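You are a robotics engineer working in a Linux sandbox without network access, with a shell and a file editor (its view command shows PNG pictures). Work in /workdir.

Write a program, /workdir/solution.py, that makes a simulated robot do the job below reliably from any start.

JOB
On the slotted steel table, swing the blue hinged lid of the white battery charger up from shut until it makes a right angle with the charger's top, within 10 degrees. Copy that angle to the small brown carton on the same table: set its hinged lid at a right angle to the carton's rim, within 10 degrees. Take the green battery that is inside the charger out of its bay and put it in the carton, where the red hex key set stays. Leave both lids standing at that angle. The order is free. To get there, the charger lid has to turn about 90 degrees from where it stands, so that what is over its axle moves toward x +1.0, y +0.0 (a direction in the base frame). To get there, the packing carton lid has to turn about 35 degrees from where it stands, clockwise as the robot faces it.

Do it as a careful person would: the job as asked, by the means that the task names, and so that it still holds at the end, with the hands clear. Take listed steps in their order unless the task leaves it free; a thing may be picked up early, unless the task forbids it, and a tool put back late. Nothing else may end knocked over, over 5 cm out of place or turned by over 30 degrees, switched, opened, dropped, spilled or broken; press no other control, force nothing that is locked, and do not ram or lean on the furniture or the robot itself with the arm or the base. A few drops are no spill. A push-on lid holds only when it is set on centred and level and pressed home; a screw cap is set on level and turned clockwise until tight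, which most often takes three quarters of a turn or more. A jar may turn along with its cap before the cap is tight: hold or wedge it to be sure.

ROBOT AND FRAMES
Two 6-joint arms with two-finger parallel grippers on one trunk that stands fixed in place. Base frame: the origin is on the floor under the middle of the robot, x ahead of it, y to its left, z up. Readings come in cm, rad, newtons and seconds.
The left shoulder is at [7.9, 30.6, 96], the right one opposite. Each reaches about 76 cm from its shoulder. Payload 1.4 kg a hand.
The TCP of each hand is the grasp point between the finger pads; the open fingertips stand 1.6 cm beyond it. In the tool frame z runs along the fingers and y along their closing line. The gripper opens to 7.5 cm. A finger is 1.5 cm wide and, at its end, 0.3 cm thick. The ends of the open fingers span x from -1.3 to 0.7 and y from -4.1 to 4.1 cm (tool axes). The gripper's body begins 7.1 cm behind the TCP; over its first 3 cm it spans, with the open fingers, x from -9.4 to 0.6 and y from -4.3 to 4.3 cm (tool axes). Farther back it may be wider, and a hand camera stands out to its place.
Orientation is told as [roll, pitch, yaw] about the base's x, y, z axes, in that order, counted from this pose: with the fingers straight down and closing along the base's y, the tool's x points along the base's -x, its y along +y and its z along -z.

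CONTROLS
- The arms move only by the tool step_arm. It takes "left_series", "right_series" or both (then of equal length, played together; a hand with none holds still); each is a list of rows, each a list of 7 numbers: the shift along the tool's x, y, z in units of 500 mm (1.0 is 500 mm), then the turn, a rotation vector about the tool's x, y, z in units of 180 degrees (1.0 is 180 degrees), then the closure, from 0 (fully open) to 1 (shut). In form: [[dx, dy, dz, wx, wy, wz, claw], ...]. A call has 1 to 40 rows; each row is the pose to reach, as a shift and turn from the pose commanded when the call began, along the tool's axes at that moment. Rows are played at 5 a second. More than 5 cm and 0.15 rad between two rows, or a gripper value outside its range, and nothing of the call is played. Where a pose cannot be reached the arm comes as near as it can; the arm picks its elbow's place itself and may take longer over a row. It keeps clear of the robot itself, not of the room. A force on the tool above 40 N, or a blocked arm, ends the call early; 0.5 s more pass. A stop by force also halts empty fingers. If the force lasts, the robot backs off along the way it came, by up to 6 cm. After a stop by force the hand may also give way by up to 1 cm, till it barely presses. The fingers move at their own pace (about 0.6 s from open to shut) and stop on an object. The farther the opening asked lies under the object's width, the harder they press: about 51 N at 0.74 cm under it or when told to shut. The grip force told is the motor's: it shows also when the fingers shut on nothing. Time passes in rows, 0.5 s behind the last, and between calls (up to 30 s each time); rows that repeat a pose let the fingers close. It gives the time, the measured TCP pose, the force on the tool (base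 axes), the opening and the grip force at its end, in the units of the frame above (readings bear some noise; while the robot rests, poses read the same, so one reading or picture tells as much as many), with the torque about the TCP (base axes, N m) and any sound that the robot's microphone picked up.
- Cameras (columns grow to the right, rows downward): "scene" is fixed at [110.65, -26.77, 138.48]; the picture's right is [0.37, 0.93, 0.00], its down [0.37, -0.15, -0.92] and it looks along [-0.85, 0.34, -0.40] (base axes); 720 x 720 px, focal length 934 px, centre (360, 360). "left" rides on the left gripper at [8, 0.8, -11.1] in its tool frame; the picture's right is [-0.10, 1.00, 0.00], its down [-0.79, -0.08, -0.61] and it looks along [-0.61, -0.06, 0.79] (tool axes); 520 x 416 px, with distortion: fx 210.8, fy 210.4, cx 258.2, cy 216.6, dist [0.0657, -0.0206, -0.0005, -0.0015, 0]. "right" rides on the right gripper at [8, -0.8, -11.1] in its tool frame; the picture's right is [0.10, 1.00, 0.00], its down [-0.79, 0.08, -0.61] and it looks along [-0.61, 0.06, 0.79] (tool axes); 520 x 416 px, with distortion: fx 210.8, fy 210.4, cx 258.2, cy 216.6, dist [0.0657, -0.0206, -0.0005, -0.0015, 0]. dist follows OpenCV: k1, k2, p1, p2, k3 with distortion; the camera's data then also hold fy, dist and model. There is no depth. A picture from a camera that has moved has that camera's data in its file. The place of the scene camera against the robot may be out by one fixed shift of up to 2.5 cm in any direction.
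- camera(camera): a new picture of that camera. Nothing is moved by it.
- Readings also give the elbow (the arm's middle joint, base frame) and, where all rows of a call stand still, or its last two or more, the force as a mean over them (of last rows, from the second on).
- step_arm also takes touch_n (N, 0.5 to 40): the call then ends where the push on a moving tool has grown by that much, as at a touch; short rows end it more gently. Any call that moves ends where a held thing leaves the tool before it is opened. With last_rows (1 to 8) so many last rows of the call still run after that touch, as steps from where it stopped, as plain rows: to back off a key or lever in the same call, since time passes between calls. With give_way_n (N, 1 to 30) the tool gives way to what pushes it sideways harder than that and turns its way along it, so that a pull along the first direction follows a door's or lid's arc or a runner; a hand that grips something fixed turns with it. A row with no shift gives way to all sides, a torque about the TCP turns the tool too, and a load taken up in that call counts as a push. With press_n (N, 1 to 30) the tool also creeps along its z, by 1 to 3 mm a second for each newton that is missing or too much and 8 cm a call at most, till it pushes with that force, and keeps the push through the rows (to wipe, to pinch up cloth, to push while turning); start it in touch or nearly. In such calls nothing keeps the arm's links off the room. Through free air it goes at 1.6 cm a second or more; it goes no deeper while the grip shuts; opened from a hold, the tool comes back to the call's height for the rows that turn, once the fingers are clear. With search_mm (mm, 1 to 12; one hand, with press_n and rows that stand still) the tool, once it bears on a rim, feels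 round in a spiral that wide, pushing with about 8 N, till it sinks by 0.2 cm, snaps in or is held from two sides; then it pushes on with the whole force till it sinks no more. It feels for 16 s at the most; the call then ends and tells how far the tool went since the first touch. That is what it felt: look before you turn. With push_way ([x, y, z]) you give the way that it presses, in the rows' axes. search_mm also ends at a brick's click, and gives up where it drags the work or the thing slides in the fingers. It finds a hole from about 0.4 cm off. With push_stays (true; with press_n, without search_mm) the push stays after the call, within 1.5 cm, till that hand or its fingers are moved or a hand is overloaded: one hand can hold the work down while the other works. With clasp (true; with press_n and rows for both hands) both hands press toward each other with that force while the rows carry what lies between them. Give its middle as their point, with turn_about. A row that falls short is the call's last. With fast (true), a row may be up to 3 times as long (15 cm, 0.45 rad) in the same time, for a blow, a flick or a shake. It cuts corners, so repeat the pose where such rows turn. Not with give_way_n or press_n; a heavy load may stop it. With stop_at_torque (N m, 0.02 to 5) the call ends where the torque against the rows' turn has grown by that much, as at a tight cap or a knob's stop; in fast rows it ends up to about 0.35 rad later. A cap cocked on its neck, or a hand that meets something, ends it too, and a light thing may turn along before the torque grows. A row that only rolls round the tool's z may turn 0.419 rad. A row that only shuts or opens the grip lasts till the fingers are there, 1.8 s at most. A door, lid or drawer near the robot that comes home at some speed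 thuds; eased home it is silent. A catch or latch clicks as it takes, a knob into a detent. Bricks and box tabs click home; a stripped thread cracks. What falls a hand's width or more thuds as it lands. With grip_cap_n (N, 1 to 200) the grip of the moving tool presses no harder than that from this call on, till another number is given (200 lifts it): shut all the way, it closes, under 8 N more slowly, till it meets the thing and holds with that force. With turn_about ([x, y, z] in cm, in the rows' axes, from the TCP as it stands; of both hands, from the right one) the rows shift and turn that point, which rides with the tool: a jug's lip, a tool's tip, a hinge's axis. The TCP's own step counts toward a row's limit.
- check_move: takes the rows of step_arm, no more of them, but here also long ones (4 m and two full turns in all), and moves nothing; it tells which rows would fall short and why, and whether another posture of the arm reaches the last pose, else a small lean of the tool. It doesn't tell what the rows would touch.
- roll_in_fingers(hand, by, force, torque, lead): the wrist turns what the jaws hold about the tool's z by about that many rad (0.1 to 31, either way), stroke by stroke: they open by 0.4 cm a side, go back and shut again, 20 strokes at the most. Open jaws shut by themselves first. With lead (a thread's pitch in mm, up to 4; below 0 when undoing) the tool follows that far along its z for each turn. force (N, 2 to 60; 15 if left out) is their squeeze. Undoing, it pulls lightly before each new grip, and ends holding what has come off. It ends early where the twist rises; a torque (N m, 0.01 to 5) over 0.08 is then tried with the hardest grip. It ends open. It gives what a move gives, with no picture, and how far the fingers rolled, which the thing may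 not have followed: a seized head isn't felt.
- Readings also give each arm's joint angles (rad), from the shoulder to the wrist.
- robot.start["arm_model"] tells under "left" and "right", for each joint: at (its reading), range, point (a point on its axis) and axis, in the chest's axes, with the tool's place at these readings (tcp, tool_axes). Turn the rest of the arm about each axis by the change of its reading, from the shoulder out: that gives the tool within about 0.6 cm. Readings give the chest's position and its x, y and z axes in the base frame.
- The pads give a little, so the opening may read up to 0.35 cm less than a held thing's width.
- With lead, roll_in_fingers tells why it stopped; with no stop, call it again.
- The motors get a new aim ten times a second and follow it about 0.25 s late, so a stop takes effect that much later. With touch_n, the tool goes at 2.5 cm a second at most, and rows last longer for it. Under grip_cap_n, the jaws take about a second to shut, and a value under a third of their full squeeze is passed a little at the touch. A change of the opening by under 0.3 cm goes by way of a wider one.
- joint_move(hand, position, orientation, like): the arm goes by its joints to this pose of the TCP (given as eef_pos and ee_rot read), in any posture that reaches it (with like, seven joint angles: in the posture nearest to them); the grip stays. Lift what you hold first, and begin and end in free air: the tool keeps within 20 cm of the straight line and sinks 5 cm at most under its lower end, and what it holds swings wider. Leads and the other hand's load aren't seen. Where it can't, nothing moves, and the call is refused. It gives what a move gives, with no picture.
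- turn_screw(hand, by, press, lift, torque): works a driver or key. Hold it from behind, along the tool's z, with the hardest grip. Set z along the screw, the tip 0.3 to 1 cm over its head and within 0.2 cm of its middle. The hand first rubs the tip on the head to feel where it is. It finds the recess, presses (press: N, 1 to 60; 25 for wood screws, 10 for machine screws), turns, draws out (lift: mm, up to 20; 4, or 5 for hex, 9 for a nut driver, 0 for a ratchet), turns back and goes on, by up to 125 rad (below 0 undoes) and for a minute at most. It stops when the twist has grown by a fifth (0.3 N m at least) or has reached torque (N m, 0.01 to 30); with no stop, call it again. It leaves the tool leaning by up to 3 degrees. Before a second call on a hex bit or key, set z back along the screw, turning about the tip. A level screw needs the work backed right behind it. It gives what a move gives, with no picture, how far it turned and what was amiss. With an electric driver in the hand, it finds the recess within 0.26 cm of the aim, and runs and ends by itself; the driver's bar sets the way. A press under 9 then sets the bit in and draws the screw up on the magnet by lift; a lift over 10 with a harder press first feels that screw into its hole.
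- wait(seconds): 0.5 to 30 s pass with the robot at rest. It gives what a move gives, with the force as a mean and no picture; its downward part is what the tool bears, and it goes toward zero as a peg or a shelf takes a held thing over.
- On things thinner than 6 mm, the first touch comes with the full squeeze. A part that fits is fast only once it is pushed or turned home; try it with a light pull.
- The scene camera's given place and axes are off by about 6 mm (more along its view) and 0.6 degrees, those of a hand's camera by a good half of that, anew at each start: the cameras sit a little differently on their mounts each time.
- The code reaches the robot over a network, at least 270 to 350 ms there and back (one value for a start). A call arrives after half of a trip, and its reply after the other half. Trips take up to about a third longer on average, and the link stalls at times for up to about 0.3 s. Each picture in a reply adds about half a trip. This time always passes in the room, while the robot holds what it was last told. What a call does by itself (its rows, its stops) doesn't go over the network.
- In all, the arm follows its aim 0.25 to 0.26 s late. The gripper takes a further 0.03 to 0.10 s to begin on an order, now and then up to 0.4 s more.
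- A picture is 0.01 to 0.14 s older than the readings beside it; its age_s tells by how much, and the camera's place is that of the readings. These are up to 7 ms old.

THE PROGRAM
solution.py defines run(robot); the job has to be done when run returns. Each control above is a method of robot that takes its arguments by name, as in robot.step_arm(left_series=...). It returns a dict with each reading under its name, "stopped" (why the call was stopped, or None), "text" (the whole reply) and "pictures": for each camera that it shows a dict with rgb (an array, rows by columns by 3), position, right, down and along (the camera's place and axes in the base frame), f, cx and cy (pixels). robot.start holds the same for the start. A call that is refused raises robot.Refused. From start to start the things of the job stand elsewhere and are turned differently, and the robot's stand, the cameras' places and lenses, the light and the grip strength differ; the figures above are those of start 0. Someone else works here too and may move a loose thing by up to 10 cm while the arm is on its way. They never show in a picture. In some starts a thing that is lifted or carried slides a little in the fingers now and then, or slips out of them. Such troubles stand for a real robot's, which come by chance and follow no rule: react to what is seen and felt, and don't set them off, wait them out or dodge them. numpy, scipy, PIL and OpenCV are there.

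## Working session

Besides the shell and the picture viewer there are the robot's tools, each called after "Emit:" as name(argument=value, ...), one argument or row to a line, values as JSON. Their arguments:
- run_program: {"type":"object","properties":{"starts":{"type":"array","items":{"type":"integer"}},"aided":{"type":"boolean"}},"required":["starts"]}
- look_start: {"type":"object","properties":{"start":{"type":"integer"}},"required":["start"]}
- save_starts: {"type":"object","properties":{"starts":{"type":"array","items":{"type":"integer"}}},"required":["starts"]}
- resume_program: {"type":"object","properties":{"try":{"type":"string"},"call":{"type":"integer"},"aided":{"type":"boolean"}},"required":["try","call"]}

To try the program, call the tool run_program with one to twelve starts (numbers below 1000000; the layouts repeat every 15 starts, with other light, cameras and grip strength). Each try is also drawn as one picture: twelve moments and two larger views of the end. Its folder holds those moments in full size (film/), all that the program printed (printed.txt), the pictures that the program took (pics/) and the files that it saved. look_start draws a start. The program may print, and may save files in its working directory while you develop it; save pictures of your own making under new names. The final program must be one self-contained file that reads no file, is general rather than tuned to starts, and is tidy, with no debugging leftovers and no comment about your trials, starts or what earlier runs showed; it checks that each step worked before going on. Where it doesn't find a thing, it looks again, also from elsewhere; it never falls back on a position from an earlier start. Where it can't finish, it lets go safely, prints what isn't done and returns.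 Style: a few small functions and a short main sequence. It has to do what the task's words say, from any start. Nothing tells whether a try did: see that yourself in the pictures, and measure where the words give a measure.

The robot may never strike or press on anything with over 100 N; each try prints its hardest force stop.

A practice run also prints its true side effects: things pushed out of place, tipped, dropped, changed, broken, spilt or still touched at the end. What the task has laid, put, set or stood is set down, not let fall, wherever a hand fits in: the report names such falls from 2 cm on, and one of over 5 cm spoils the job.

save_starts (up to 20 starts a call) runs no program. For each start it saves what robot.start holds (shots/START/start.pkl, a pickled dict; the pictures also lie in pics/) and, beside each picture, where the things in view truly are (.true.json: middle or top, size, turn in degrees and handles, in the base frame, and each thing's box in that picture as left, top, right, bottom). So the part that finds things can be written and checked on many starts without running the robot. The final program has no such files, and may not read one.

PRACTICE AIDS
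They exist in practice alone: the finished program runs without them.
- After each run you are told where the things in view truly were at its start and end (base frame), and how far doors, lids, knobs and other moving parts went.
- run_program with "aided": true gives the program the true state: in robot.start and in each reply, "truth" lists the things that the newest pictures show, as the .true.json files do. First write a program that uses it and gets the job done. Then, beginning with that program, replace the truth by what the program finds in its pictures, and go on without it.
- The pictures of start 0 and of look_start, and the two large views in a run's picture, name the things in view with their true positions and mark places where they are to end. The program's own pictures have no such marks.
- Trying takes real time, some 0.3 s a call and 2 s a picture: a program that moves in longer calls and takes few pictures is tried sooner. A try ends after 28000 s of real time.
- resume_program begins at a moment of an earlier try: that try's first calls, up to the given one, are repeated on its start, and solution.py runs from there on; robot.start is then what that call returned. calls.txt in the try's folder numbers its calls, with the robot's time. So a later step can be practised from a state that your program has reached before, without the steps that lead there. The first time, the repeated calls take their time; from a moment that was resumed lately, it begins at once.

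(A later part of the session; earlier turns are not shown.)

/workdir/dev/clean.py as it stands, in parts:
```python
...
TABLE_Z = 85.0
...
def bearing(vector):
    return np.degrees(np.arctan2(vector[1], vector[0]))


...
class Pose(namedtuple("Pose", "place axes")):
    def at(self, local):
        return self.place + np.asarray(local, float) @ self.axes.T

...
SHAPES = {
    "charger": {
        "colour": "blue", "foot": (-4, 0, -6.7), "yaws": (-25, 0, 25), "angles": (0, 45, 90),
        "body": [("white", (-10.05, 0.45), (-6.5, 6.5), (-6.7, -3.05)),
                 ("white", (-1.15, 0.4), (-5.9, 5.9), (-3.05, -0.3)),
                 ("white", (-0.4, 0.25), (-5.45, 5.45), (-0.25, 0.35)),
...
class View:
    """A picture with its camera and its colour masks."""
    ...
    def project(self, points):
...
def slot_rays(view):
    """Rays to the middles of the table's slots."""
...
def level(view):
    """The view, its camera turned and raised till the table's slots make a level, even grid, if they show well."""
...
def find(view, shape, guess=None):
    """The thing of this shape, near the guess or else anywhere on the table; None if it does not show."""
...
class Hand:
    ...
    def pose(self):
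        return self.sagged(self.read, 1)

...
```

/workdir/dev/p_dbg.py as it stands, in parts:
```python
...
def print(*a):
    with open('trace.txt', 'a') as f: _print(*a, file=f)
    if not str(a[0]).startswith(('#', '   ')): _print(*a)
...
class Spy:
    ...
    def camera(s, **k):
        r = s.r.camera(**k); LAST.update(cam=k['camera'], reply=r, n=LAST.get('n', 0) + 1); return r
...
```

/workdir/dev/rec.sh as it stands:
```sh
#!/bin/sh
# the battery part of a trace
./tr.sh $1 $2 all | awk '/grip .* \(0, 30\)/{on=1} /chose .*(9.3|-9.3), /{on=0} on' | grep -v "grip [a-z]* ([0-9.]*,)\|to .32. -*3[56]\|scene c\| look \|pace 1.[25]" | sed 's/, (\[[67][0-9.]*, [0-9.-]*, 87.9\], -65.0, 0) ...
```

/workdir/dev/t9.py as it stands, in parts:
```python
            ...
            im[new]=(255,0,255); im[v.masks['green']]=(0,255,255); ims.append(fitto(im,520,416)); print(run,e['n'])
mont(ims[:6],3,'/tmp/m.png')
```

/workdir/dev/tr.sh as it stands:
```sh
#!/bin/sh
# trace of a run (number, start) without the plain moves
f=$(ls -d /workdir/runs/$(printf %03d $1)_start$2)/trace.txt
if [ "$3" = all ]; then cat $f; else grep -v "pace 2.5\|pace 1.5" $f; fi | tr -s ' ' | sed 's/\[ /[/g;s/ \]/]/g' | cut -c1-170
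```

Emit:
run_program(
  starts=[409,405,407,411,412,413],
  aided=true,
)

```text
start 409: the program ran to its end; ended at 381 s after 104 calls; force stops 0; side effects: none; picture: runs/025_start409/film.png
truly, at the start (base frame, cm): charger lid middle [61.0, -17.0, 91.2], turned to 0.1 degrees (shut 0.0, open 105.0); packing carton lid middle [58.2, 14.8, 97.6], turned to 125.0 degrees (shut 0.0, open 125.0); packing carton middle [55.3, 3.8, 88.0], turned -15.0 degrees; battery charger middle [60.2, -17.0, 88.2], turned -90.0 degrees; hex key set middle [51.9, 4.7, 86.7], turned -105.0 degrees; battery charger cord middle [72.9, -20.9, 86.5]; alkaline battery middle [74.3, 20.8, 87.9], turned -140.0 degrees; alkaline battery middle [74.3, 15.1, 87.9], turned -115.0 degrees; battery tray middle [79.5, 18.0, 85.8], turned -88.0 degrees; rechargeable battery middle [79.5, 14.9, 87.9], turned -65.0 degrees; battery charger plug middle [82.9, -25.0, 87.1], turned -90.0 degrees
truly, at the end (base frame, cm): charger lid middle [64.3, -17.0, 95.8], turned to 88.4 degrees (shut 0.0, open 105.0); packing carton lid middle [57.0, 10.2, 98.9], turned to 89.3 degrees (shut 0.0, open 125.0); rechargeable battery middle [57.5, 2.9, 86.6], turned -45.0 degrees; packing carton middle [55.4, 3.6, 88.0], turned -14.0 degrees; second sprung charger contact middle [64.5, -20.0, 95.7], slid to -0.0 (shut 0.0, open 0.2); battery charger middle [60.2, -17.0, 88.2], turned -90.0 degrees; first sprung charger contact middle [64.6, -14.0, 95.7], slid to -0.0 (shut 0.0, open 0.2); hex key set middle [52.0, 4.4, 86.7], turned -104.0 degrees
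truly, parts that move: charger lid turns from 0 (shut) to 105 (open) degrees: 0.1 at the start, 0.1 to 89.5 on the way, 88.4 at the end; packing carton lid turns from 0 (shut) to 125 (open) degrees: 125 at the start, 89.3 to 125 on the way, 89.3 at the end; first sprung charger contact slides from 0 (shut) to 2 (open) mm: -0 at the start, -0 to -0 on the way, -0 at the end; second sprung charger contact slides from 0 (shut) to 2 (open) mm: -0 at the start, -0 to -0 on the way, -0 at the end; green torch switch slides from 0 (shut) to 7 (open) mm: 0 at the start, 0 to 0 on the way, 0 at the end
stow_battery: the right hand has lost the battery
stow_battery: the left hand does not find the battery
Done: standing the charger's lid upright
Done: standing the carton's lid upright
Done: putting the battery in the carton
Done: clearing the hands

start 405: the program ran to its end; ended at 549 s after 124 calls; force stops 0; side effects: cell nimh is still touched; picture: runs/025_start405/film.png
truly, at the start (base frame, cm): charger lid middle [56.0, -17.0, 91.2], turned to 0.1 degrees (shut 0.0, open 105.0); packing carton lid middle [43.0, 23.1, 97.6], turned to 125.0 degrees (shut 0.0, open 125.0); packing carton middle [48.6, 13.2, 88.0], turned 30.0 degrees; battery charger middle [55.2, -17.0, 88.2], turned -90.0 degrees; battery charger cord middle [67.9, -20.9, 86.5]; hex key set middle [45.6, 11.5, 86.7], turned -60.0 degrees; alkaline battery middle [69.3, 20.8, 87.9], turned -140.0 degrees; alkaline battery middle [69.3, 15.1, 87.9], turned -115.0 degrees; battery tray middle [74.5, 18.0, 85.8], turned -88.0 degrees; limit switch roller lever middle [79.3, 56.6, 87.6], turned to -0.0 degrees (shut 0.0, open 9.0); rechargeable battery middle [74.5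, 14.9, 87.9], turned -65.0 degrees
truly, at the end (base frame, cm): charger lid middle [59.4, -17.0, 95.8], turned to 90.4 degrees (shut 0.0, open 105.0); packing carton lid middle [45.2, 19.1, 98.9], turned to 89.4 degrees (shut 0.0, open 125.0); rechargeable battery middle [33.5, -35.4, 102.8], turned -48.0 degrees; packing carton middle [48.6, 13.2, 88.0], turned 30.0 degrees; hex key set middle [45.6, 11.5, 86.7], turned -60.0 degrees; battery charger middle [55.2, -17.0, 88.2], turned -90.0 degrees; battery charger cord middle [67.9, -20.9, 86.5]; alkaline battery middle [69.3, 20.8, 87.9], turned -140.0 degrees
truly, parts that move: charger lid turns from 0 (shut) to 105 (open) degrees: 0.1 at the start, 0.1 to 90.4 on the way, 90.4 at the end; packing carton lid turns from 0 (shut) to 125 (open) degrees: 125 at the start, 89.4 to 125 on the way, 89.4 at the end; limit switch roller lever turns from 0 (shut) to 9 (open) degrees: -0 at the start, -0 to -0 on the way, -0 at the end; second sprung charger contact slides from 0 (shut) to 2 (open) mm: -0 at the start, -0 to -0 on the way, -0 at the end; first sprung charger contact slides from 0 (shut) to 2 (open) mm: -0 at the start, -0 to -0 on the way, -0 at the end
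stow_battery: there is no room or reach for the hand
stow_battery: there is no room or reach for the hand
stow_battery: there is no room or reach for the hand
stow_battery: there is no room or reach for the hand
stow_battery: there is no room or reach for the hand
stow_battery: there is no room or reach for the hand
stow_battery: there is no room or reach for the hand
clear_hands: there is no room or reach for the hand
clear_hands: there is no room or reach for the hand
clear_hands: there is no room or reach for the hand
clear_hands: there is no room or reach for the hand
clear_hands: there is no room or reach for the hand
clear_hands: there is no room or reach for the hand
clear_hands: there is no room or reach for the hand
clear_hands: there is no room or reach for the hand
Done: standing the charger's lid upright
Done: standing the carton's lid upright
Not done: putting the battery in the carton
Not done: clearing the hands

start 407: the program ran to its end; ended at 494 s after 144 calls; force stops 0; side effects: none; picture: runs/025_start407/film.png
truly, at the start (base frame, cm): charger lid middle [56.0, -17.0, 91.2], turned to 0.1 degrees (shut 0.0, open 105.0); packing carton lid middle [49.6, 29.1, 97.6], turned to 125.0 degrees (shut 0.0, open 125.0); packing carton middle [50.5, 17.7, 88.0], turned 4.0 degrees; battery charger middle [55.2, -17.0, 88.2], turned -90.0 degrees; hex key set middle [47.0, 17.4, 86.7], turned -86.0 degrees; battery charger cord middle [67.9, -20.9, 86.5]; alkaline battery middle [69.3, 20.8, 87.9], turned -140.0 degrees; battery charger plug middle [77.9, -25.0, 87.1], turned -90.0 degrees; alkaline battery middle [69.3, 15.1, 87.9], turned -115.0 degrees; battery tray middle [74.5, 18.0, 85.8], turned -88.0 degrees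; limit switch roller lever middle [79.3, 56.6, 87.6], turned to -0.0 degrees (shut 0.0, open 9.0); rechargeable battery middle [74.5, 14.9, 87.9], turned -65.0 degrees
truly, at the end (base frame, cm): charger lid middle [59.4, -17.0, 95.8], turned to 90.3 degrees (shut 0.0, open 105.0); packing carton lid middle [50.1, 24.5, 98.9], turned to 89.3 degrees (shut 0.0, open 125.0); rechargeable battery middle [52.2, 17.7, 86.6], turned -13.0 degrees; packing carton middle [50.6, 17.7, 88.0], turned 4.0 degrees; hex key set middle [47.1, 17.5, 86.7], turned -86.0 degrees; second sprung charger contact middle [59.6, -20.0, 95.8], slid to -0.0 (shut 0.0, open 0.2); battery charger middle [55.1, -16.9, 88.2], turned -91.0 degrees; first sprung charger contact middle [59.6, -14.0, 95.8], slid to -0.0 (shut 0.0, open 0.2); battery charger cord middle [67.8, -21.0, 86.5]; alkaline battery middle [69.3, 20.8, 87.9], turned -140.0 degrees; alkaline battery middle [69.3, 15.1, 87.9], turned -115.0 degrees
truly, parts that move: charger lid turns from 0 (shut) to 105 (open) degrees: 0.1 at the start, 0 to 90.3 on the way, 90.3 at the end; packing carton lid turns from 0 (shut) to 125 (open) degrees: 125 at the start, 89.3 to 125 on the way, 89.3 at the end; limit switch roller lever turns from 0 (shut) to 9 (open) degrees: -0 at the start, -0 to -0 on the way, -0 at the end; second sprung charger contact slides from 0 (shut) to 2 (open) mm: -0 at the start, -0 to -0 on the way, -0 at the end; first sprung charger contact slides from 0 (shut) to 2 (open) mm: -0 at the start, -0 to -0 on the way, -0 at the end
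stow_battery: there is no room or reach for the hand
stow_battery: there is no room or reach for the hand
stow_battery: there is no room or reach for the hand
Done: standing the charger's lid upright
Done: standing the carton's lid upright
Done: putting the battery in the carton
Done: clearing the hands

start 411: the program ran to its end; ended at 259 s after 89 calls; force stops 0; side effects: none; picture: runs/025_start411/film.png
truly, at the start (base frame, cm): charger lid middle [56.0, -22.0, 91.2], turned to 0.1 degrees (shut 0.0, open 105.0); packing carton lid middle [58.7, 9.9, 97.6], turned to 125.0 degrees (shut 0.0, open 125.0); packing carton middle [48.3, 5.3, 88.0], turned -66.0 degrees; battery charger middle [55.2, -22.0, 88.2], turned -90.0 degrees; hex key set middle [46.9, 8.5, 86.7], turned -156.0 degrees; alkaline battery middle [69.3, 15.8, 87.9], turned -140.0 degrees; alkaline battery middle [69.3, 10.1, 87.9], turned -115.0 degrees; battery tray middle [74.5, 13.0, 85.8], turned -88.0 degrees; rechargeable battery middle [74.5, 9.9, 87.9], turned -65.0 degrees; alkaline battery middle [79.7, 15.4, 87.9], turned -40.0 degrees; zinc carbon battery middle [79.7, 9.7, 87.9], turned -15.0 degrees
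truly, at the end (base frame, cm): charger lid middle [59.5, -22.0, 95.8], turned to 91.5 degrees (shut 0.0, open 105.0); packing carton lid middle [54.8, 8.2, 98.9], turned to 91.7 degrees (shut 0.0, open 125.0); rechargeable battery middle [51.6, 3.1, 87.8], turned -69.0 degrees; packing carton middle [48.3, 5.3, 88.0], turned -66.0 degrees; second sprung charger contact middle [59.7, -25.0, 95.8], slid to -0.0 (shut 0.0, open 0.2); battery charger middle [55.2, -22.0, 88.2], turned -90.0 degrees; first sprung charger contact middle [59.8, -19.0, 95.8], slid to -0.0 (shut 0.0, open 0.2); hex key set middle [46.9, 8.5, 86.7], turned -156.0 degrees; battery charger cord middle [67.8, -25.9, 86.5]
truly, parts that move: charger lid turns from 0 (shut) to 105 (open) degrees: 0.1 at the start, 0 to 91.6 on the way, 91.5 at the end; packing carton lid turns from 0 (shut) to 125 (open) degrees: 125 at the start, 91.7 to 125 on the way, 91.7 at the end; second sprung charger contact slides from 0 (shut) to 2 (open) mm: -0 at the start, -0 to -0 on the way, -0 at the end; first sprung charger contact slides from 0 (shut) to 2 (open) mm: -0 at the start, -0 to -0 on the way, -0 at the end
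stow_battery: the right hand has lost the battery
Done: standing the charger's lid upright
Done: standing the carton's lid upright
Done: putting the battery in the carton
Done: clearing the hands

start 412: the program ran to its end; ended at 307 s after 93 calls; force stops 0; side effects: none; picture: runs/025_start412/film.png
truly, at the start (base frame, cm): charger lid middle [56.0, -22.0, 91.2], turned to 0.1 degrees (shut 0.0, open 105.0); packing carton lid middle [58.6, 9.5, 97.6], turned to 125.0 degrees (shut 0.0, open 125.0); packing carton middle [50.2, 1.9, 88.0], turned -48.0 degrees; battery charger middle [55.2, -22.0, 88.2], turned -90.0 degrees; hex key set middle [47.9, 4.5, 86.7], turned -138.0 degrees; alkaline battery middle [69.3, 15.8, 87.9], turned -140.0 degrees; alkaline battery middle [69.3, 10.1, 87.9], turned -115.0 degrees; battery tray middle [74.5, 13.0, 85.8], turned -88.0 degrees; rechargeable battery middle [74.5, 9.9, 87.9], turned -65.0 degrees; alkaline battery middle [79.7, 15.4, 87.9], turned -40.0 degrees; limit switch roller lever middle [79.3, 51.6, 87.6], turned to -0.0 degrees (shut 0.0, open 9.0); zinc carbon battery middle [79.7, 9.7, 87.9], turned -15.0 degrees
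truly, at the end (base frame, cm): charger lid middle [59.5, -22.0, 95.8], turned to 90.6 degrees (shut 0.0, open 105.0); packing carton lid middle [55.6, 6.7, 98.9], turned to 92.3 degrees (shut 0.0, open 125.0); rechargeable battery middle [51.5, 0.4, 86.6], turned -43.0 degrees; packing carton middle [50.2, 1.9, 88.0], turned -48.0 degrees; second sprung charger contact middle [59.7, -25.0, 95.8], slid to -0.0 (shut 0.0, open 0.2); battery charger middle [55.2, -22.0, 88.2], turned -90.0 degrees; first sprung charger contact middle [59.7, -19.0, 95.8], slid to -0.0 (shut 0.0, open 0.2); hex key set middle [47.9, 4.5, 86.7], turned -138.0 degrees; battery charger cord middle [67.9, -25.9, 86.5]; alkaline battery middle [69.3, 15.8, 87.9], turned -140.0 degrees
truly, parts that move: charger lid turns from 0 (shut) to 105 (open) degrees: 0.1 at the start, 0 to 90.6 on the way, 90.6 at the end; packing carton lid turns from 0 (shut) to 125 (open) degrees: 125 at the start, 92.3 to 125 on the way, 92.3 at the end; limit switch roller lever turns from 0 (shut) to 9 (open) degrees: -0 at the start, -0 to -0 on the way, -0 at the end; second sprung charger contact slides from 0 (shut) to 2 (open) mm: -0 at the start, -0 to -0 on the way, -0 at the end; first sprung charger contact slides from 0 (shut) to 2 (open) mm: -0 at the start, -0 to -0 on the way, -0 at the end
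stow_battery: the right hand has lost the battery
Done: standing the charger's lid upright
Done: standing the carton's lid upright
Done: putting the battery in the carton
Done: clearing the hands

start 413: the program ran to its end; ended at 685 s after 187 calls; force stops 0; side effects: cell nimh was dropped, not set down; rechargeable battery was let fall 6 cm into its place; picture: runs/025_start413/film.png
truly, at the start (base frame, cm): charger lid middle [61.0, -22.0, 91.2], turned to 0.1 degrees (shut 0.0, open 105.0); packing carton lid middle [55.4, 21.5, 97.6], turned to 125.0 degrees (shut 0.0, open 125.0); packing carton middle [55.8, 10.1, 88.0], turned 2.0 degrees; battery charger middle [60.2, -22.0, 88.2], turned -90.0 degrees; hex key set middle [52.3, 10.0, 86.7], turned -88.0 degrees; battery charger cord middle [72.9, -25.9, 86.5]; alkaline battery middle [74.3, 15.8, 87.9], turned -140.0 degrees; alkaline battery middle [74.3, 10.1, 87.9], turned -115.0 degrees; battery charger plug middle [82.9, -30.0, 87.1], turned -90.0 degrees; battery tray middle [79.5, 13.0, 85.8], turned -88.0 degrees; rechargeable battery middle [79.5, 9.9, 87.9], turned -65.0 degrees
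truly, at the end (base frame, cm): charger lid middle [64.5, -22.0, 95.8], turned to 91.1 degrees (shut 0.0, open 105.0); packing carton lid middle [55.6, 17.3, 98.9], turned to 91.9 degrees (shut 0.0, open 125.0); rechargeable battery middle [55.8, -11.0, 86.3], turned -78.0 degrees; packing carton middle [55.9, 10.1, 88.0], turned 2.0 degrees; second sprung charger contact middle [64.7, -25.0, 95.8], slid to -0.0 (shut 0.0, open 0.2); battery charger middle [60.2, -21.9, 88.2], turned -91.0 degrees; hex key set middle [52.4, 10.0, 86.7], turned -88.0 degrees; first sprung charger contact middle [64.7, -19.0, 95.8], slid to -0.0 (shut 0.0, open 0.2)
truly, parts that move: charger lid turns from 0 (shut) to 105 (open) degrees: 0.1 at the start, 0.1 to 91.2 on the way, 91.1 at the end; packing carton lid turns from 0 (shut) to 125 (open) degrees: 125 at the start, 91.9 to 125 on the way, 91.9 at the end; second sprung charger contact slides from 0 (shut) to 2 (open) mm: -0 at the start, -0 to -0 on the way, -0 at the end; first sprung charger contact slides from 0 (shut) to 2 (open) mm: -0 at the start, -0 to -0 on the way, -0 at the end
stow_battery: there is no room or reach for the hand
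stow_battery: there is no room or reach for the hand
stow_battery: there is no room or reach for the hand
stow_battery: there is no room or reach for the hand
stow_battery: there is no room or reach for the hand
stow_battery: there is no room or reach for the hand
stow_battery: there is no room or reach for the hand
Done: standing the charger's lid upright
Done: standing the carton's lid upright
Not done: putting the battery in the carton
Done: clearing the hands
```

```bash
cd /workdir/dev; ./rec.sh 025 405 | cut -c1-230
```

```text
ls: cannot access '/workdir/runs/021_start405': No such file or directory
cat: /trace.txt: No such file or directory
```

```bash
cd /workdir/dev; ./rec.sh 025 413 | cut -c1-230
```

```text
ls: cannot access '/workdir/runs/021_start413': No such file or directory
cat: /trace.txt: No such file or directory
```

```bash
cd /workdir/dev; cat rec.sh tr.sh; ./rec.sh 25 405 | cut -c1-230
```

```text
#!/bin/sh
# the battery part of a trace
./tr.sh $1 $2 all | awk '/grip .* \(0, 30\)/{on=1} /chose .*(9.3|-9.3), /{on=0} on' | grep -v "grip [a-z]* ([0-9.]*,)\|to .32. -*3[56]\|scene c\| look \|pace 1.[25]" | sed 's/, (\[[67][0-9.]*, [0-9.-]*, 87.9\], -65.0, 0)//; s/ charger \[[^]]*\] [0-9.]*//; s/t=[0-9.]* //; s/; the commanded.*//' | cut -c1-140
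#!/bin/sh
# trace of a run (number, start) without the plain moves
f=$(ls -d /workdir/runs/$(printf %03d $1)_start$2)/trace.txt
if [ "$3" = all ]; then cat $f; else grep -v "pace 2.5\|pace 1.5" $f; fi | tr -s ' ' | sed 's/\[ /[/g;s/ \]/]/g' | cut -c1-170
#31 grip right (0, 30) -> 2.51 28.4
#32 move right pace 0.7 to [54.94 -14.37 94.45] err [-0.28 -0.11 -0.74] F [0.1, -0.1, -3.3] open 2.51
stow_battery: there is no room or reach for the hand
#35 grip right (0, 30) -> 2.51 28.3
 chose right (7, 0, ((-9.0), (14.0), (-6.7)))
 ** DROP {'count': 3, 'which': 3, 'at': 0.43271575474578927} 4 13
#39 grip right (0, 30) -> 0.0 0.0
#41 move right pace 1.0 to [47.16 -4.88 100.33] err [0. 0.13 0.05] F [3.5, 2.6, 1.4] open 2.52
#43 right battery NOT SEEN | true [([39.0, -6.4, 86.3], -108.0, 90)]
#44 scene battery [37.38 -6.17 86.4] lying 160 | true [([39.0, -6.4, 86.3], -108.0, 90)]
 chose right (180, 0, ((-9.797174393178826e-17), (-0.0), (0.8)))
#46 move right pace 2.5 to [37.38 -6.17 92.2] err [0.09 0.11 0.22] F [-3.0, -1.9, -1.7] open 6.98
#47 right battery [38.03 -6.68 86.4] lying 163 | true [([39.0, -6.4, 86.3], -108.0, 90)]
#48 move right pace 1.0 to [38.03 -6.68 87.2] err [-0.01 -0.12 -0.18] F [0.2, 1.1, 1.8] open 6.98
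#49 move right pace 1.0 to [38.03 -6.68 87.2] err [-0.13 -0.04 -0.01] F [1.6, 1.5, -1.6] open 6.98
#50 grip right (0, 30) -> 2.53 30.5
#51 move right pace 0.7 to [37.84 -6.62 91.12] err [-0.03 -0.02 -0.12] F [0.1, 0.8, -1.8] open 2.53
stow_battery: there is no room or reach for the hand
#54 grip right (0, 30) -> 2.53 30.0
#57 grip right (0, 30) -> 2.53 30.3
stow_battery: there is no room or reach for the hand
#59 grip right (0, 30) -> 2.53 29.8
#62 grip right (0, 30) -> 2.53 30.6
stow_battery: there is no room or reach for the hand
#64 grip right (0, 30) -> 2.53 30.4
#67 grip right (0, 30) -> 2.53 29.8
stow_battery: there is no room or reach for the hand
#69 grip right (0, 30) -> 2.53 30.2
#72 grip right (0, 30) -> 2.53 29.9
stow_battery: there is no room or reach for the hand
#74 grip right (0, 30) -> 2.53 30.5
#77 grip right (0, 30) -> 2.53 30.0
stow_battery: there is no room or reach for the hand
#79 grip right (0, 30) -> 2.53 30.1
clear_hands: there is no room or reach for the hand
#82 grip right (0, 30) -> 2.53 30.4
clear_hands: there is no room or reach for the hand
#85 grip right (0, 30) -> 2.53 29.8
clear_hands: there is no room or reach for the hand
#88 grip right (0, 30) -> 2.53 30.1
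clear_hands: there is no room or reach for the hand
#91 grip right (0, 30) -> 2.53 30.9
#115 grip right (0, 30) -> 2.53 30.2
clear_hands: there is no room or reach for the hand
#118 grip right (0, 30) -> 2.53 30.2
clear_hands: there is no room or reach for the hand
#121 grip right (0, 30) -> 2.53 30.6
clear_hands: there is no room or reach for the hand
#124 grip right (0, 30) -> 2.53 30.7
Done: standing the charger's lid upright
Done: standing the carton's lid upright
Not done: putting the battery in the carton
Not done: clearing the hands
```

```bash
cd /workdir/dev; ./rec.sh 25 413 | cut -c1-230
```

```text
#40 grip right (0, 30) -> 2.51 29.7
#41 move right pace 0.7 to [60.49 -18.24 94.58] err [-0.34 -0.09 -0.93] F [-0.6, 0.4, -3.7] open 2.51
stow_battery: there is no room or reach for the hand
#44 grip right (0, 30) -> 2.5 28.7
 chose right (7, 0, ((-9.0), (17.0), (-6.7)))
 ** DROP {'count': 3, 'which': 3, 'at': 0.7613803968107} 6 11
#48 grip right (0, 30) -> 0.0 0.1
#50 move right pace 1.0 to [52.18 -5.69 100.43] err [0.08 0.2 0.36] F [4.8, 2.6, 1.4] open 2.51
#52 right battery [52.33 -8.75 86.4] lying 58 | true [([52.0, -9.4, 86.3], -46.0, 90)]
 chose right (0, 30, ((-0.39999999999999997), (-0.0), (0.692820323027551)))
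#54 move right pace 2.5 to [50.78 -11.2 91.42] err [0. -0.18 0.06] F [-4.3, -1.4, -1.9] open 7.0
#55 right battery [52.1 -8.6 86.4] lying 45 | true [([52.0, -9.4, 86.3], -46.0, 90)]
 chose right (0, 30, ((-0.39999999999999997), (-0.0), (0.692820323027551)))
#56 move right pace 2.5 to [50.05 -10.65 91.42] err [0.07 -0.03 0.01] F [6.3, 1.6, 1.0] open 7.0
#57 right battery [51.94 -8.41 86.4] lying 45 | true [([52.0, -9.4, 86.3], -46.0, 90)]
#58 move right pace 1.0 to [51.66 -8.69 87.09] err [0.08 -0.12 -0.08] F [-4.9, -2.3, -0.5] open 7.0
#59 move right pace 1.0 to [51.66 -8.69 87.09] err [0.3 0.14 0.24] F [0.9, 1.1, -1.6] open 7.0
#60 move right pace 1.0 to [51.66 -8.69 87.09] err [-0.22 -0.02 -0.03] F [4.0, 0.8, -0.6] open 7.0
#61 grip right (0, 30) -> 2.52 29.9
#62 move right pace 0.7 to [51.34 -8.84 90.91] err [-0.31 -0.11 -0.73] F [0.4, 1.3, -2.4] open 2.52
stow_battery: there is no room or reach for the hand
#65 grip right (0, 30) -> 2.52 29.9
 chose right (-10, 0, ((-9.0), (17.0), (-6.7)))
#68 move right pace 2.5 to [54.42 -4.62 95.38] err [-0.27 -0.08 -0.42] F [-2.2, -1.4, -1.3] open 2.52
#69 rightyaw -8.7 angle 80.5 merit 45 | true [64.9 -22. 91.7] yaw -1.0 angle 89.6
 chose right (-10, 0, ((-9.0), (14.0), (-6.7)))
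#70 move right pace 2.5 to [56.65 -7. 95.25] err [0.11 -0.11 -0.08] F [-5.5, -2.5, -1.8] open 2.52
#71 rightyaw -1.0 angle 94.4 merit 58 | true [64.9 -22. 91.7] yaw -1.0 angle 89.6
#72 move right pace 1.0 to [55.27 -7.92 88.06] err [-0.02 -0.01 -0.17] F [0.3, 0.5, 0.7] open 2.52
#73 move right pace 0.3 to [55.27 -7.92 87.11] err [-0.08 0.08 0.55] F [0.1, 1.5, 0.8] open 2.52
#78 right battery [55.88 -7.94 86.4] lying 45 | true [([56.2, -7.9, 86.3], -63.0, 90)]
 chose right (0, 30, ((-0.39999999999999997), (-0.0), (0.692820323027551)))
#80 move right pace 2.5 to [53.83 -9.99 91.42] err [0.28 0. 1.] F [-5.1, -1.7, -1.3] open 7.0
#81 right battery [56.26 -6.94 86.4] lying 28 | true [([56.2, -7.9, 86.3], -63.0, 90)]
 chose right (0, 45, ((-0.5656854249492381), (-0.0), (0.565685424949238)))
#82 move right pace 2.5 to [52.63 -8.84 90.5] err [0.17 -0.02 -0.35] F [4.0, 0.5, -1.1] open 7.0
#83 right battery [56.27 -7.06 86.4] lying 30 | true [([56.2, -7.9, 86.3], -63.0, 90)]
#84 move right pace 1.0 to [55.78 -7.34 86.97] err [-0.15 0.27 0.22] F [-4.3, -2.8, 0.3] open 7.0
#85 move right pace 1.0 to [55.78 -7.34 86.97] err [0.11 0.11 0.21] F [-0.4, 0.0, 1.8] open 7.0
#86 move right pace 1.0 to [55.78 -7.34 86.97] err [-0.06 0.12 -0.12] F [-0.8, 0.2, 2.1] open 7.0
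#87 grip right (0, 30) -> 2.51 28.3
#88 move right pace 0.7 to [55.65 -7.29 90.62] err [-0.21 -0.07 -0.69] F [-0.8, -0.6, -3.6] open 2.51
stow_battery: there is no room or reach for the hand
#91 grip right (0, 30) -> 2.51 28.2
 chose right (20, -15, ((-9.0), (11.0), (-6.7)))
#94 move right pace 2.5 to [54.46 -10.41 95.85] err [0.08 0.08 -0.03] F [-0.9, 0.6, 0.1] open 2.51
#95 rightyaw -1.1 angle 94.0 merit 78 | true [64.9 -22. 91.7] yaw -1.0 angle 89.6
#96 move right pace 1.0 to [55.42 -10.6 88.59] err [-0.18 -0.13 -0.39] F [-1.7, -1.3, 0.4] open 2.51
#97 move right pace 0.3 to [55.42 -10.6 87.64] err [0.06 -0.07 -0.02] F [-0.7, -0.1, 0.5] open 2.51
#102 right battery [58.05 -11.11 86.4] lying 70 | true [([56.0, -11.3, 86.3], -78.0, 90)]
 chose right (-90, 45, ((-0.5656854249492381), (-0.0), (0.565685424949238)))
#104 move right pace 2.5 to [54.2 -9.7 90.5] err [0.13 -0.15 -0.06] F [-4.8, -3.3, -0.7] open 6.98
#105 right battery [56.12 -10.72 86.4] lying 10 | true [([56.0, -11.3, 86.3], -78.0, 90)]
 chose right (0, 30, ((-0.39999999999999997), (-0.0), (0.692820323027551)))
#106 move right pace 2.5 to [53.27 -11.22 91.42] err [0.28 0.13 0.3] F [-1.3, 1.0, 0.9] open 6.98
#107 right battery [56.1 -10.63 86.4] lying 10 | true [([56.0, -11.3, 86.3], -78.0, 90)]
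#108 move right pace 1.0 to [55.7 -10.7 87.09] err [0.12 0.35 0.7] F [-4.5, -1.7, 1.0] open 6.97
#109 move right pace 1.0 to [55.7 -10.7 87.09] err [0.25 0.41 0.61] F [-1.9, 0.1, 1.7] open 6.97
#110 move right pace 1.0 to [55.7 -10.7 87.09] err [0.3 0.47 0.49] F [0.2, 1.7, 3.7] open 7.01
#111 grip right (0, 30) -> 2.53 29.4
#112 move right pace 0.7 to [55.84 -10.84 90.76] err [-0.35 -0.82 -0.88] F [0.6, 0.8, -2.9] open 2.53
stow_battery: there is no room or reach for the hand
#115 grip right (0, 30) -> 2.52 29.1
 chose right (-10, 0, ((-9.0), (17.0), (-6.7)))
#118 move right pace 2.5 to [54.85 -4.7 95.29] err [-0.37 -0.25 -0.51] F [2.4, -0.7, -1.3] open 2.52
#119 rightyaw -8.0 angle 82.4 merit 43 | true [64.9 -22. 91.7] yaw -1.0 angle 91.1
 chose right (-10, 0, ((-9.0), (14.0), (-6.7)))
#120 move right pace 2.5 to [57. -7.08 95.22] err [-0.31 -0.54 -1.39] F [-6.2, -2.5, -1.7] open 2.52
#121 rightyaw -1.2 angle 80.0 merit 64 | true [64.9 -22. 91.7] yaw -1.0 angle 91.1
#122 move right pace 1.0 to [55.6 -7.7 88.11] err [-0.2 -0.13 -0.14] F [3.9, 1.6, -0.2] open 2.52
#123 move right pace 0.3 to [55.6 -7.7 87.16] err [0.19 0.03 0.29] F [-1.8, -0.5, 3.6] open 2.52
#128 right battery [58.49 -6.21 87.6] standing | true [([56.3, -8.3, 86.3], -62.0, 90)]
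 chose left (-8, 55, (-0.6, 0, 1.8))
#130 move left pace 2.5 to [53.84 -5.55 92.27] err [-0.14 0.02 0.1] F [-4.4, 4.1, -0.4] open 4.59
#131 left battery [57.69 -7.63 86.4] lying 25 | true [([56.3, -8.3, 86.3], -62.0, 90)]
stow_battery: there is no room or reach for the hand
#133 move left pace 1.0 to [51.01 -5.08 94.86] err [-0.09 -0.02 -0.56] F [4.7, -3.7, 0.2] open 7.12
#137 right battery [58.07 -6.26 87.6] standing | true [([56.3, -8.3, 86.3], -62.0, 90)]
 chose left (0, 55, (-0.6, 0, 1.8))
#139 move left pace 2.5 to [53.38 -6.26 92.27] err [-0.36 -0.05 0.15] F [-5.6, 4.3, -0.3] open 4.58
#140 left battery [57.89 -7.66 86.4] lying 25 | true [([56.3, -8.3, 86.3], -62.0, 90)]
stow_battery: there is no room or reach for the hand
#142 move left pace 1.0 to [49.75 -6.37 94.77] err [-0.02 -0.02 -0.16] F [4.7, -4.2, -0.7] open 7.11
#146 right battery [55.62 -7.42 86.4] lying 25 | true [([56.3, -8.3, 86.3], -62.0, 90)]
 chose right (0, 45, ((-0.5656854249492381), (-0.0), (0.565685424949238)))
#148 move right pace 2.5 to [51.9 -9.15 90.5] err [0.4 0. 0.06] F [-3.4, -2.0, -0.3] open 6.99
#149 right battery [56.34 -7.52 86.4] lying 28 | true [([56.3, -8.3, 86.3], -62.0, 90)]
#150 move right pace 1.0 to [55.84 -7.78 86.97] err [0.2 -0.05 0.17] F [-4.3, -2.5, 0.4] open 6.99
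#151 move right pace 1.0 to [55.84 -7.78 86.97] err [-0.03 0.12 -0.01] F [-2.5, -0.9, 0.3] open 6.99
#152 grip right (0, 30) -> 2.49 28.6
#153 move right pace 0.7 to [55.73 -7.61 90.81] err [-0.38 -0.14 -1.24] F [-0.1, 0.2, -3.6] open 2.49
stow_battery: there is no room or reach for the hand
#156 grip right (0, 30) -> 2.5 27.1
 chose right (20, -15, ((-9.0), (11.0), (-6.7)))
#159 move right pace 2.5 to [54.58 -10.29 96.01] err [-0. -0. -0.21] F [-6.5, -2.2, -2.8] open 2.5
#160 rightyaw -1.1 angle 94.9 merit 78 | true [64.9 -22. 91.7] yaw -1.0 angle 91.1
#161 move right pace 1.0 to [55.51 -10.43 88.74] err [-0.37 -0.16 0.03] F [0.7, 0.6, 0.7] open 2.5
#162 move right pace 0.3 to [55.51 -10.43 87.79] err [-0.21 -0.09 0.2] F [-2.8, -0.1, 1.1] open 2.5
```

```bash
cd /workdir/dev; cat > t15.py <<'E'
import pickle, json, glob
from clean import *
for s in range(15):
    st = pickle.load(open(f'/workdir/shots/{s}/start.pkl','rb'))
    v = level(View(st['pictures']['scene']))
    r = slot_rays(v); o = v.camera.place
    p = o + r*((TABLE_Z-o[2])/r[:,2:])
    ch = find(v, SHAPES['charger']); ca = find(v, SHAPES['carton'])
    c = ca.pose.at((-7,0,0))
    print(s, 'hinge', ch.pose.place.round(1), 'carton', c.round(1), round(bearing(ca.pose.axes[:,0])), 'slot xmin', np.sort(p[:,0])[:4].round(1), 'y', p[:,1].min().round(), p[:,1].max().round())
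E
cp clean.py /tmp/clean_bak.py; python3 t15.py; for r in /workdir/runs/0{1,2}*; do if grep -q "DROP" $r/trace.txt 2>/dev/null; then :; else n=$(grep -c "lost the battery\|left the\|leaves" $r/trace.txt 2>/dev/null); echo -n "$(basename $r):$n "; fi; done
```

```text
0 hinge [ 61.  -16.2  91.7] carton [49.5 14.2 91.2] 120 slot xmin [-20.    3.2   7.2  16.2] y -30.0 42.0
1 hinge [ 54.8 -20.6  91.7] carton [41.6  3.4 91.2] 71 slot xmin [-25.3  -6.7  -6.7  -6.6] y -35.0 50.0
2 hinge [ 60.8 -16.2  91.7] carton [51.3 18.7 91.2] 94 slot xmin [27.5 27.7 28.1 29.7] y -28.0 45.0
3 hinge [ 65.6 -17.1  91.7] carton [57.5  3.6 91.2] 79 slot xmin [ 2.5 15.9 18.3 26. ] y -32.0 55.0
4 hinge [ 64.7 -17.3  91.7] carton [55.   3.6 91.3] 75 slot xmin [-27.  -25.4 -22.6 -18.6] y -39.0 49.0
5 hinge [ 61.5 -26.6  91.7] carton [50.  -5.2 91.1] 27 slot xmin [-15.4  -9.5   3.7   7.6] y -38.0 57.0
6 hinge [ 58.9 -21.7  91.7] carton [47.2  5.6 91.2] 24 slot xmin [21.7 25.9 27.  27.9] y -32.0 45.0
7 hinge [ 60.  -22.2  91.7] carton [50.1  2.  91.1] 42 slot xmin [-7.4  2.4 15.5 19.2] y -34.0 64.0
8 hinge [ 65.3 -22.4  91.7] carton [56.   9.9 91.2] 92 slot xmin [-17.8 -12.2  -5.8  -5.7] y -35.0 61.0
9 hinge [ 64.3 -27.2  91.7] carton [52.9 -8.1 91.2] 84 slot xmin [-9.4 -5.6 -5.1  2.1] y -58.0 34.0
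10 hinge [ 64.3 -17.   91.7] carton [53.  12.4 91.2] 66 slot xmin [13.6 15.6 25.1 28.3] y -30.0 65.0
11 hinge [ 59.8 -21.5  91.7] carton [49.3  4.2 91. ] 8 slot xmin [-14.6   2.9  10.   15.6] y -28.0 83.0
12 hinge [ 54.8 -22.4  91.7] carton [45.  11.1 91.2] 66 slot xmin [15.7 24.7 27.4 31.1] y -34.0 43.0
13 hinge [ 59.1 -21.6  91.7] carton [46.4  9.3 91.2] 70 slot xmin [ 3.6 22.6 24.  28.5] y -56.0 36.0
14 hinge [ 65.6 -27.2  91.7] carton [51.9  7.1 91.2] 64 slot xmin [34.6 38.1 41.9 45.5] y -37.0 36.0
010_start0:0 010_start2:0 010_start3:0 010_start6:0 011_start105:4 011_start107:2 011_start111:2 011_start116:4 013_start0: 014_start120:0 014_start122:0 014_start126:0 014_start131:0 015_start300:0 015_start302:0 015_start303:0 015_start308:0 015_start309:0 015_start312:0 016_start300:0 017_start302:0 017_start303:2 017_start304:0 017_start307:0 017_start308:2 017_start309:0 017_start310:2 017_start312:0 018_start120:0 018_start307:2 018_start312:2 019_start307:0 019_start312:0 020_start126:0 020_start307:1 020_start312:0 021_start126:1 021_start303:0 021_start307:1 021_start310:0 022_start126:0 022_start303:0 022_start307:0 022_start308:5 022_start310:0 
```

View /workdir/runs/025_start413/film.png

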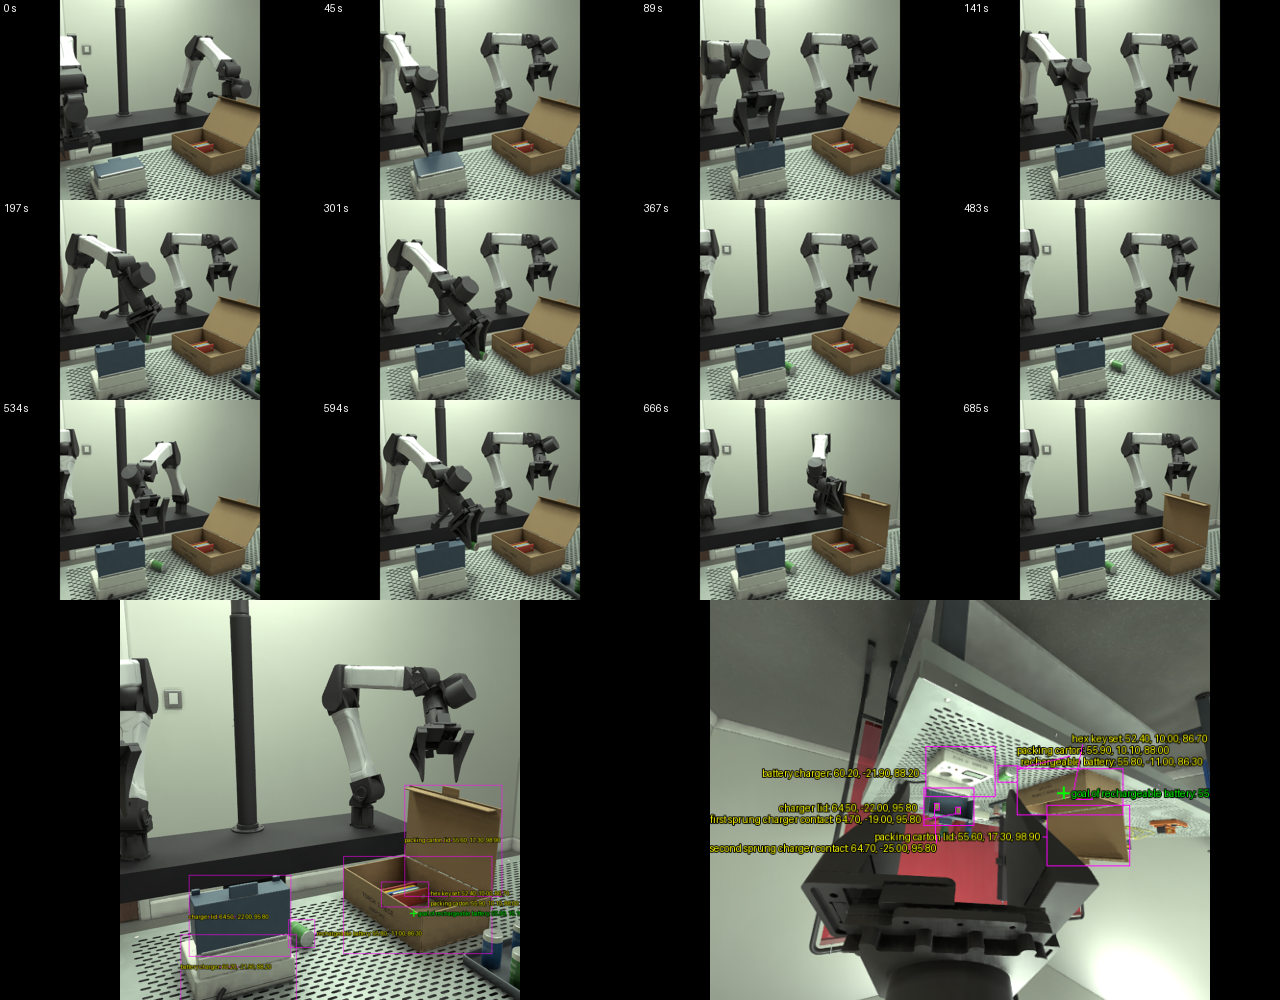

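```bash
cd /workdir/dev; cat > t16.py <<'E'
import pickle
from clean import *
ims=[]
for s in (1,0,8,14,3,9):
    st = pickle.load(open(f'/workdir/shots/{s}/start.pkl','rb'))
    v = level(View(st['pictures']['scene']))
    ch = find(v, SHAPES['charger']); h = ch.pose.place
    xs = h[0] + np.arange(-30, 10, 0.1); ys = h[1] + np.arange(-8, 35, 0.1)
    P = np.stack([*np.meshgrid(xs, ys, indexing='ij'), np.full((len(xs), len(ys)), 85.)], -1)
    px = v.project(P).astype(np.float32)
    im = cv2.remap(st['pictures']['scene']['rgb'], px[...,0], px[...,1], cv2.INTER_LINEAR)
    for d in (-25,-20,-15,-10): 
        r = int((d+30)*10); cv2.line(im,(0,r),(40,r),(255,0,0),1); cv2.putText(im,str(d),(42,r+4),0,0.4,(255,0,0))
    cv2.putText(im,f'{s} hinge {h[0]:.0f}',(200,15),0,0.5,(255,255,0))
    ims.append(im[:400,:430])
cv2.imwrite('/tmp/m.png', np.vstack([np.hstack(ims[:3]), np.hstack(ims[3:])])[...,::-1])
E
python3 t16.py
```

```text
(no output)
```

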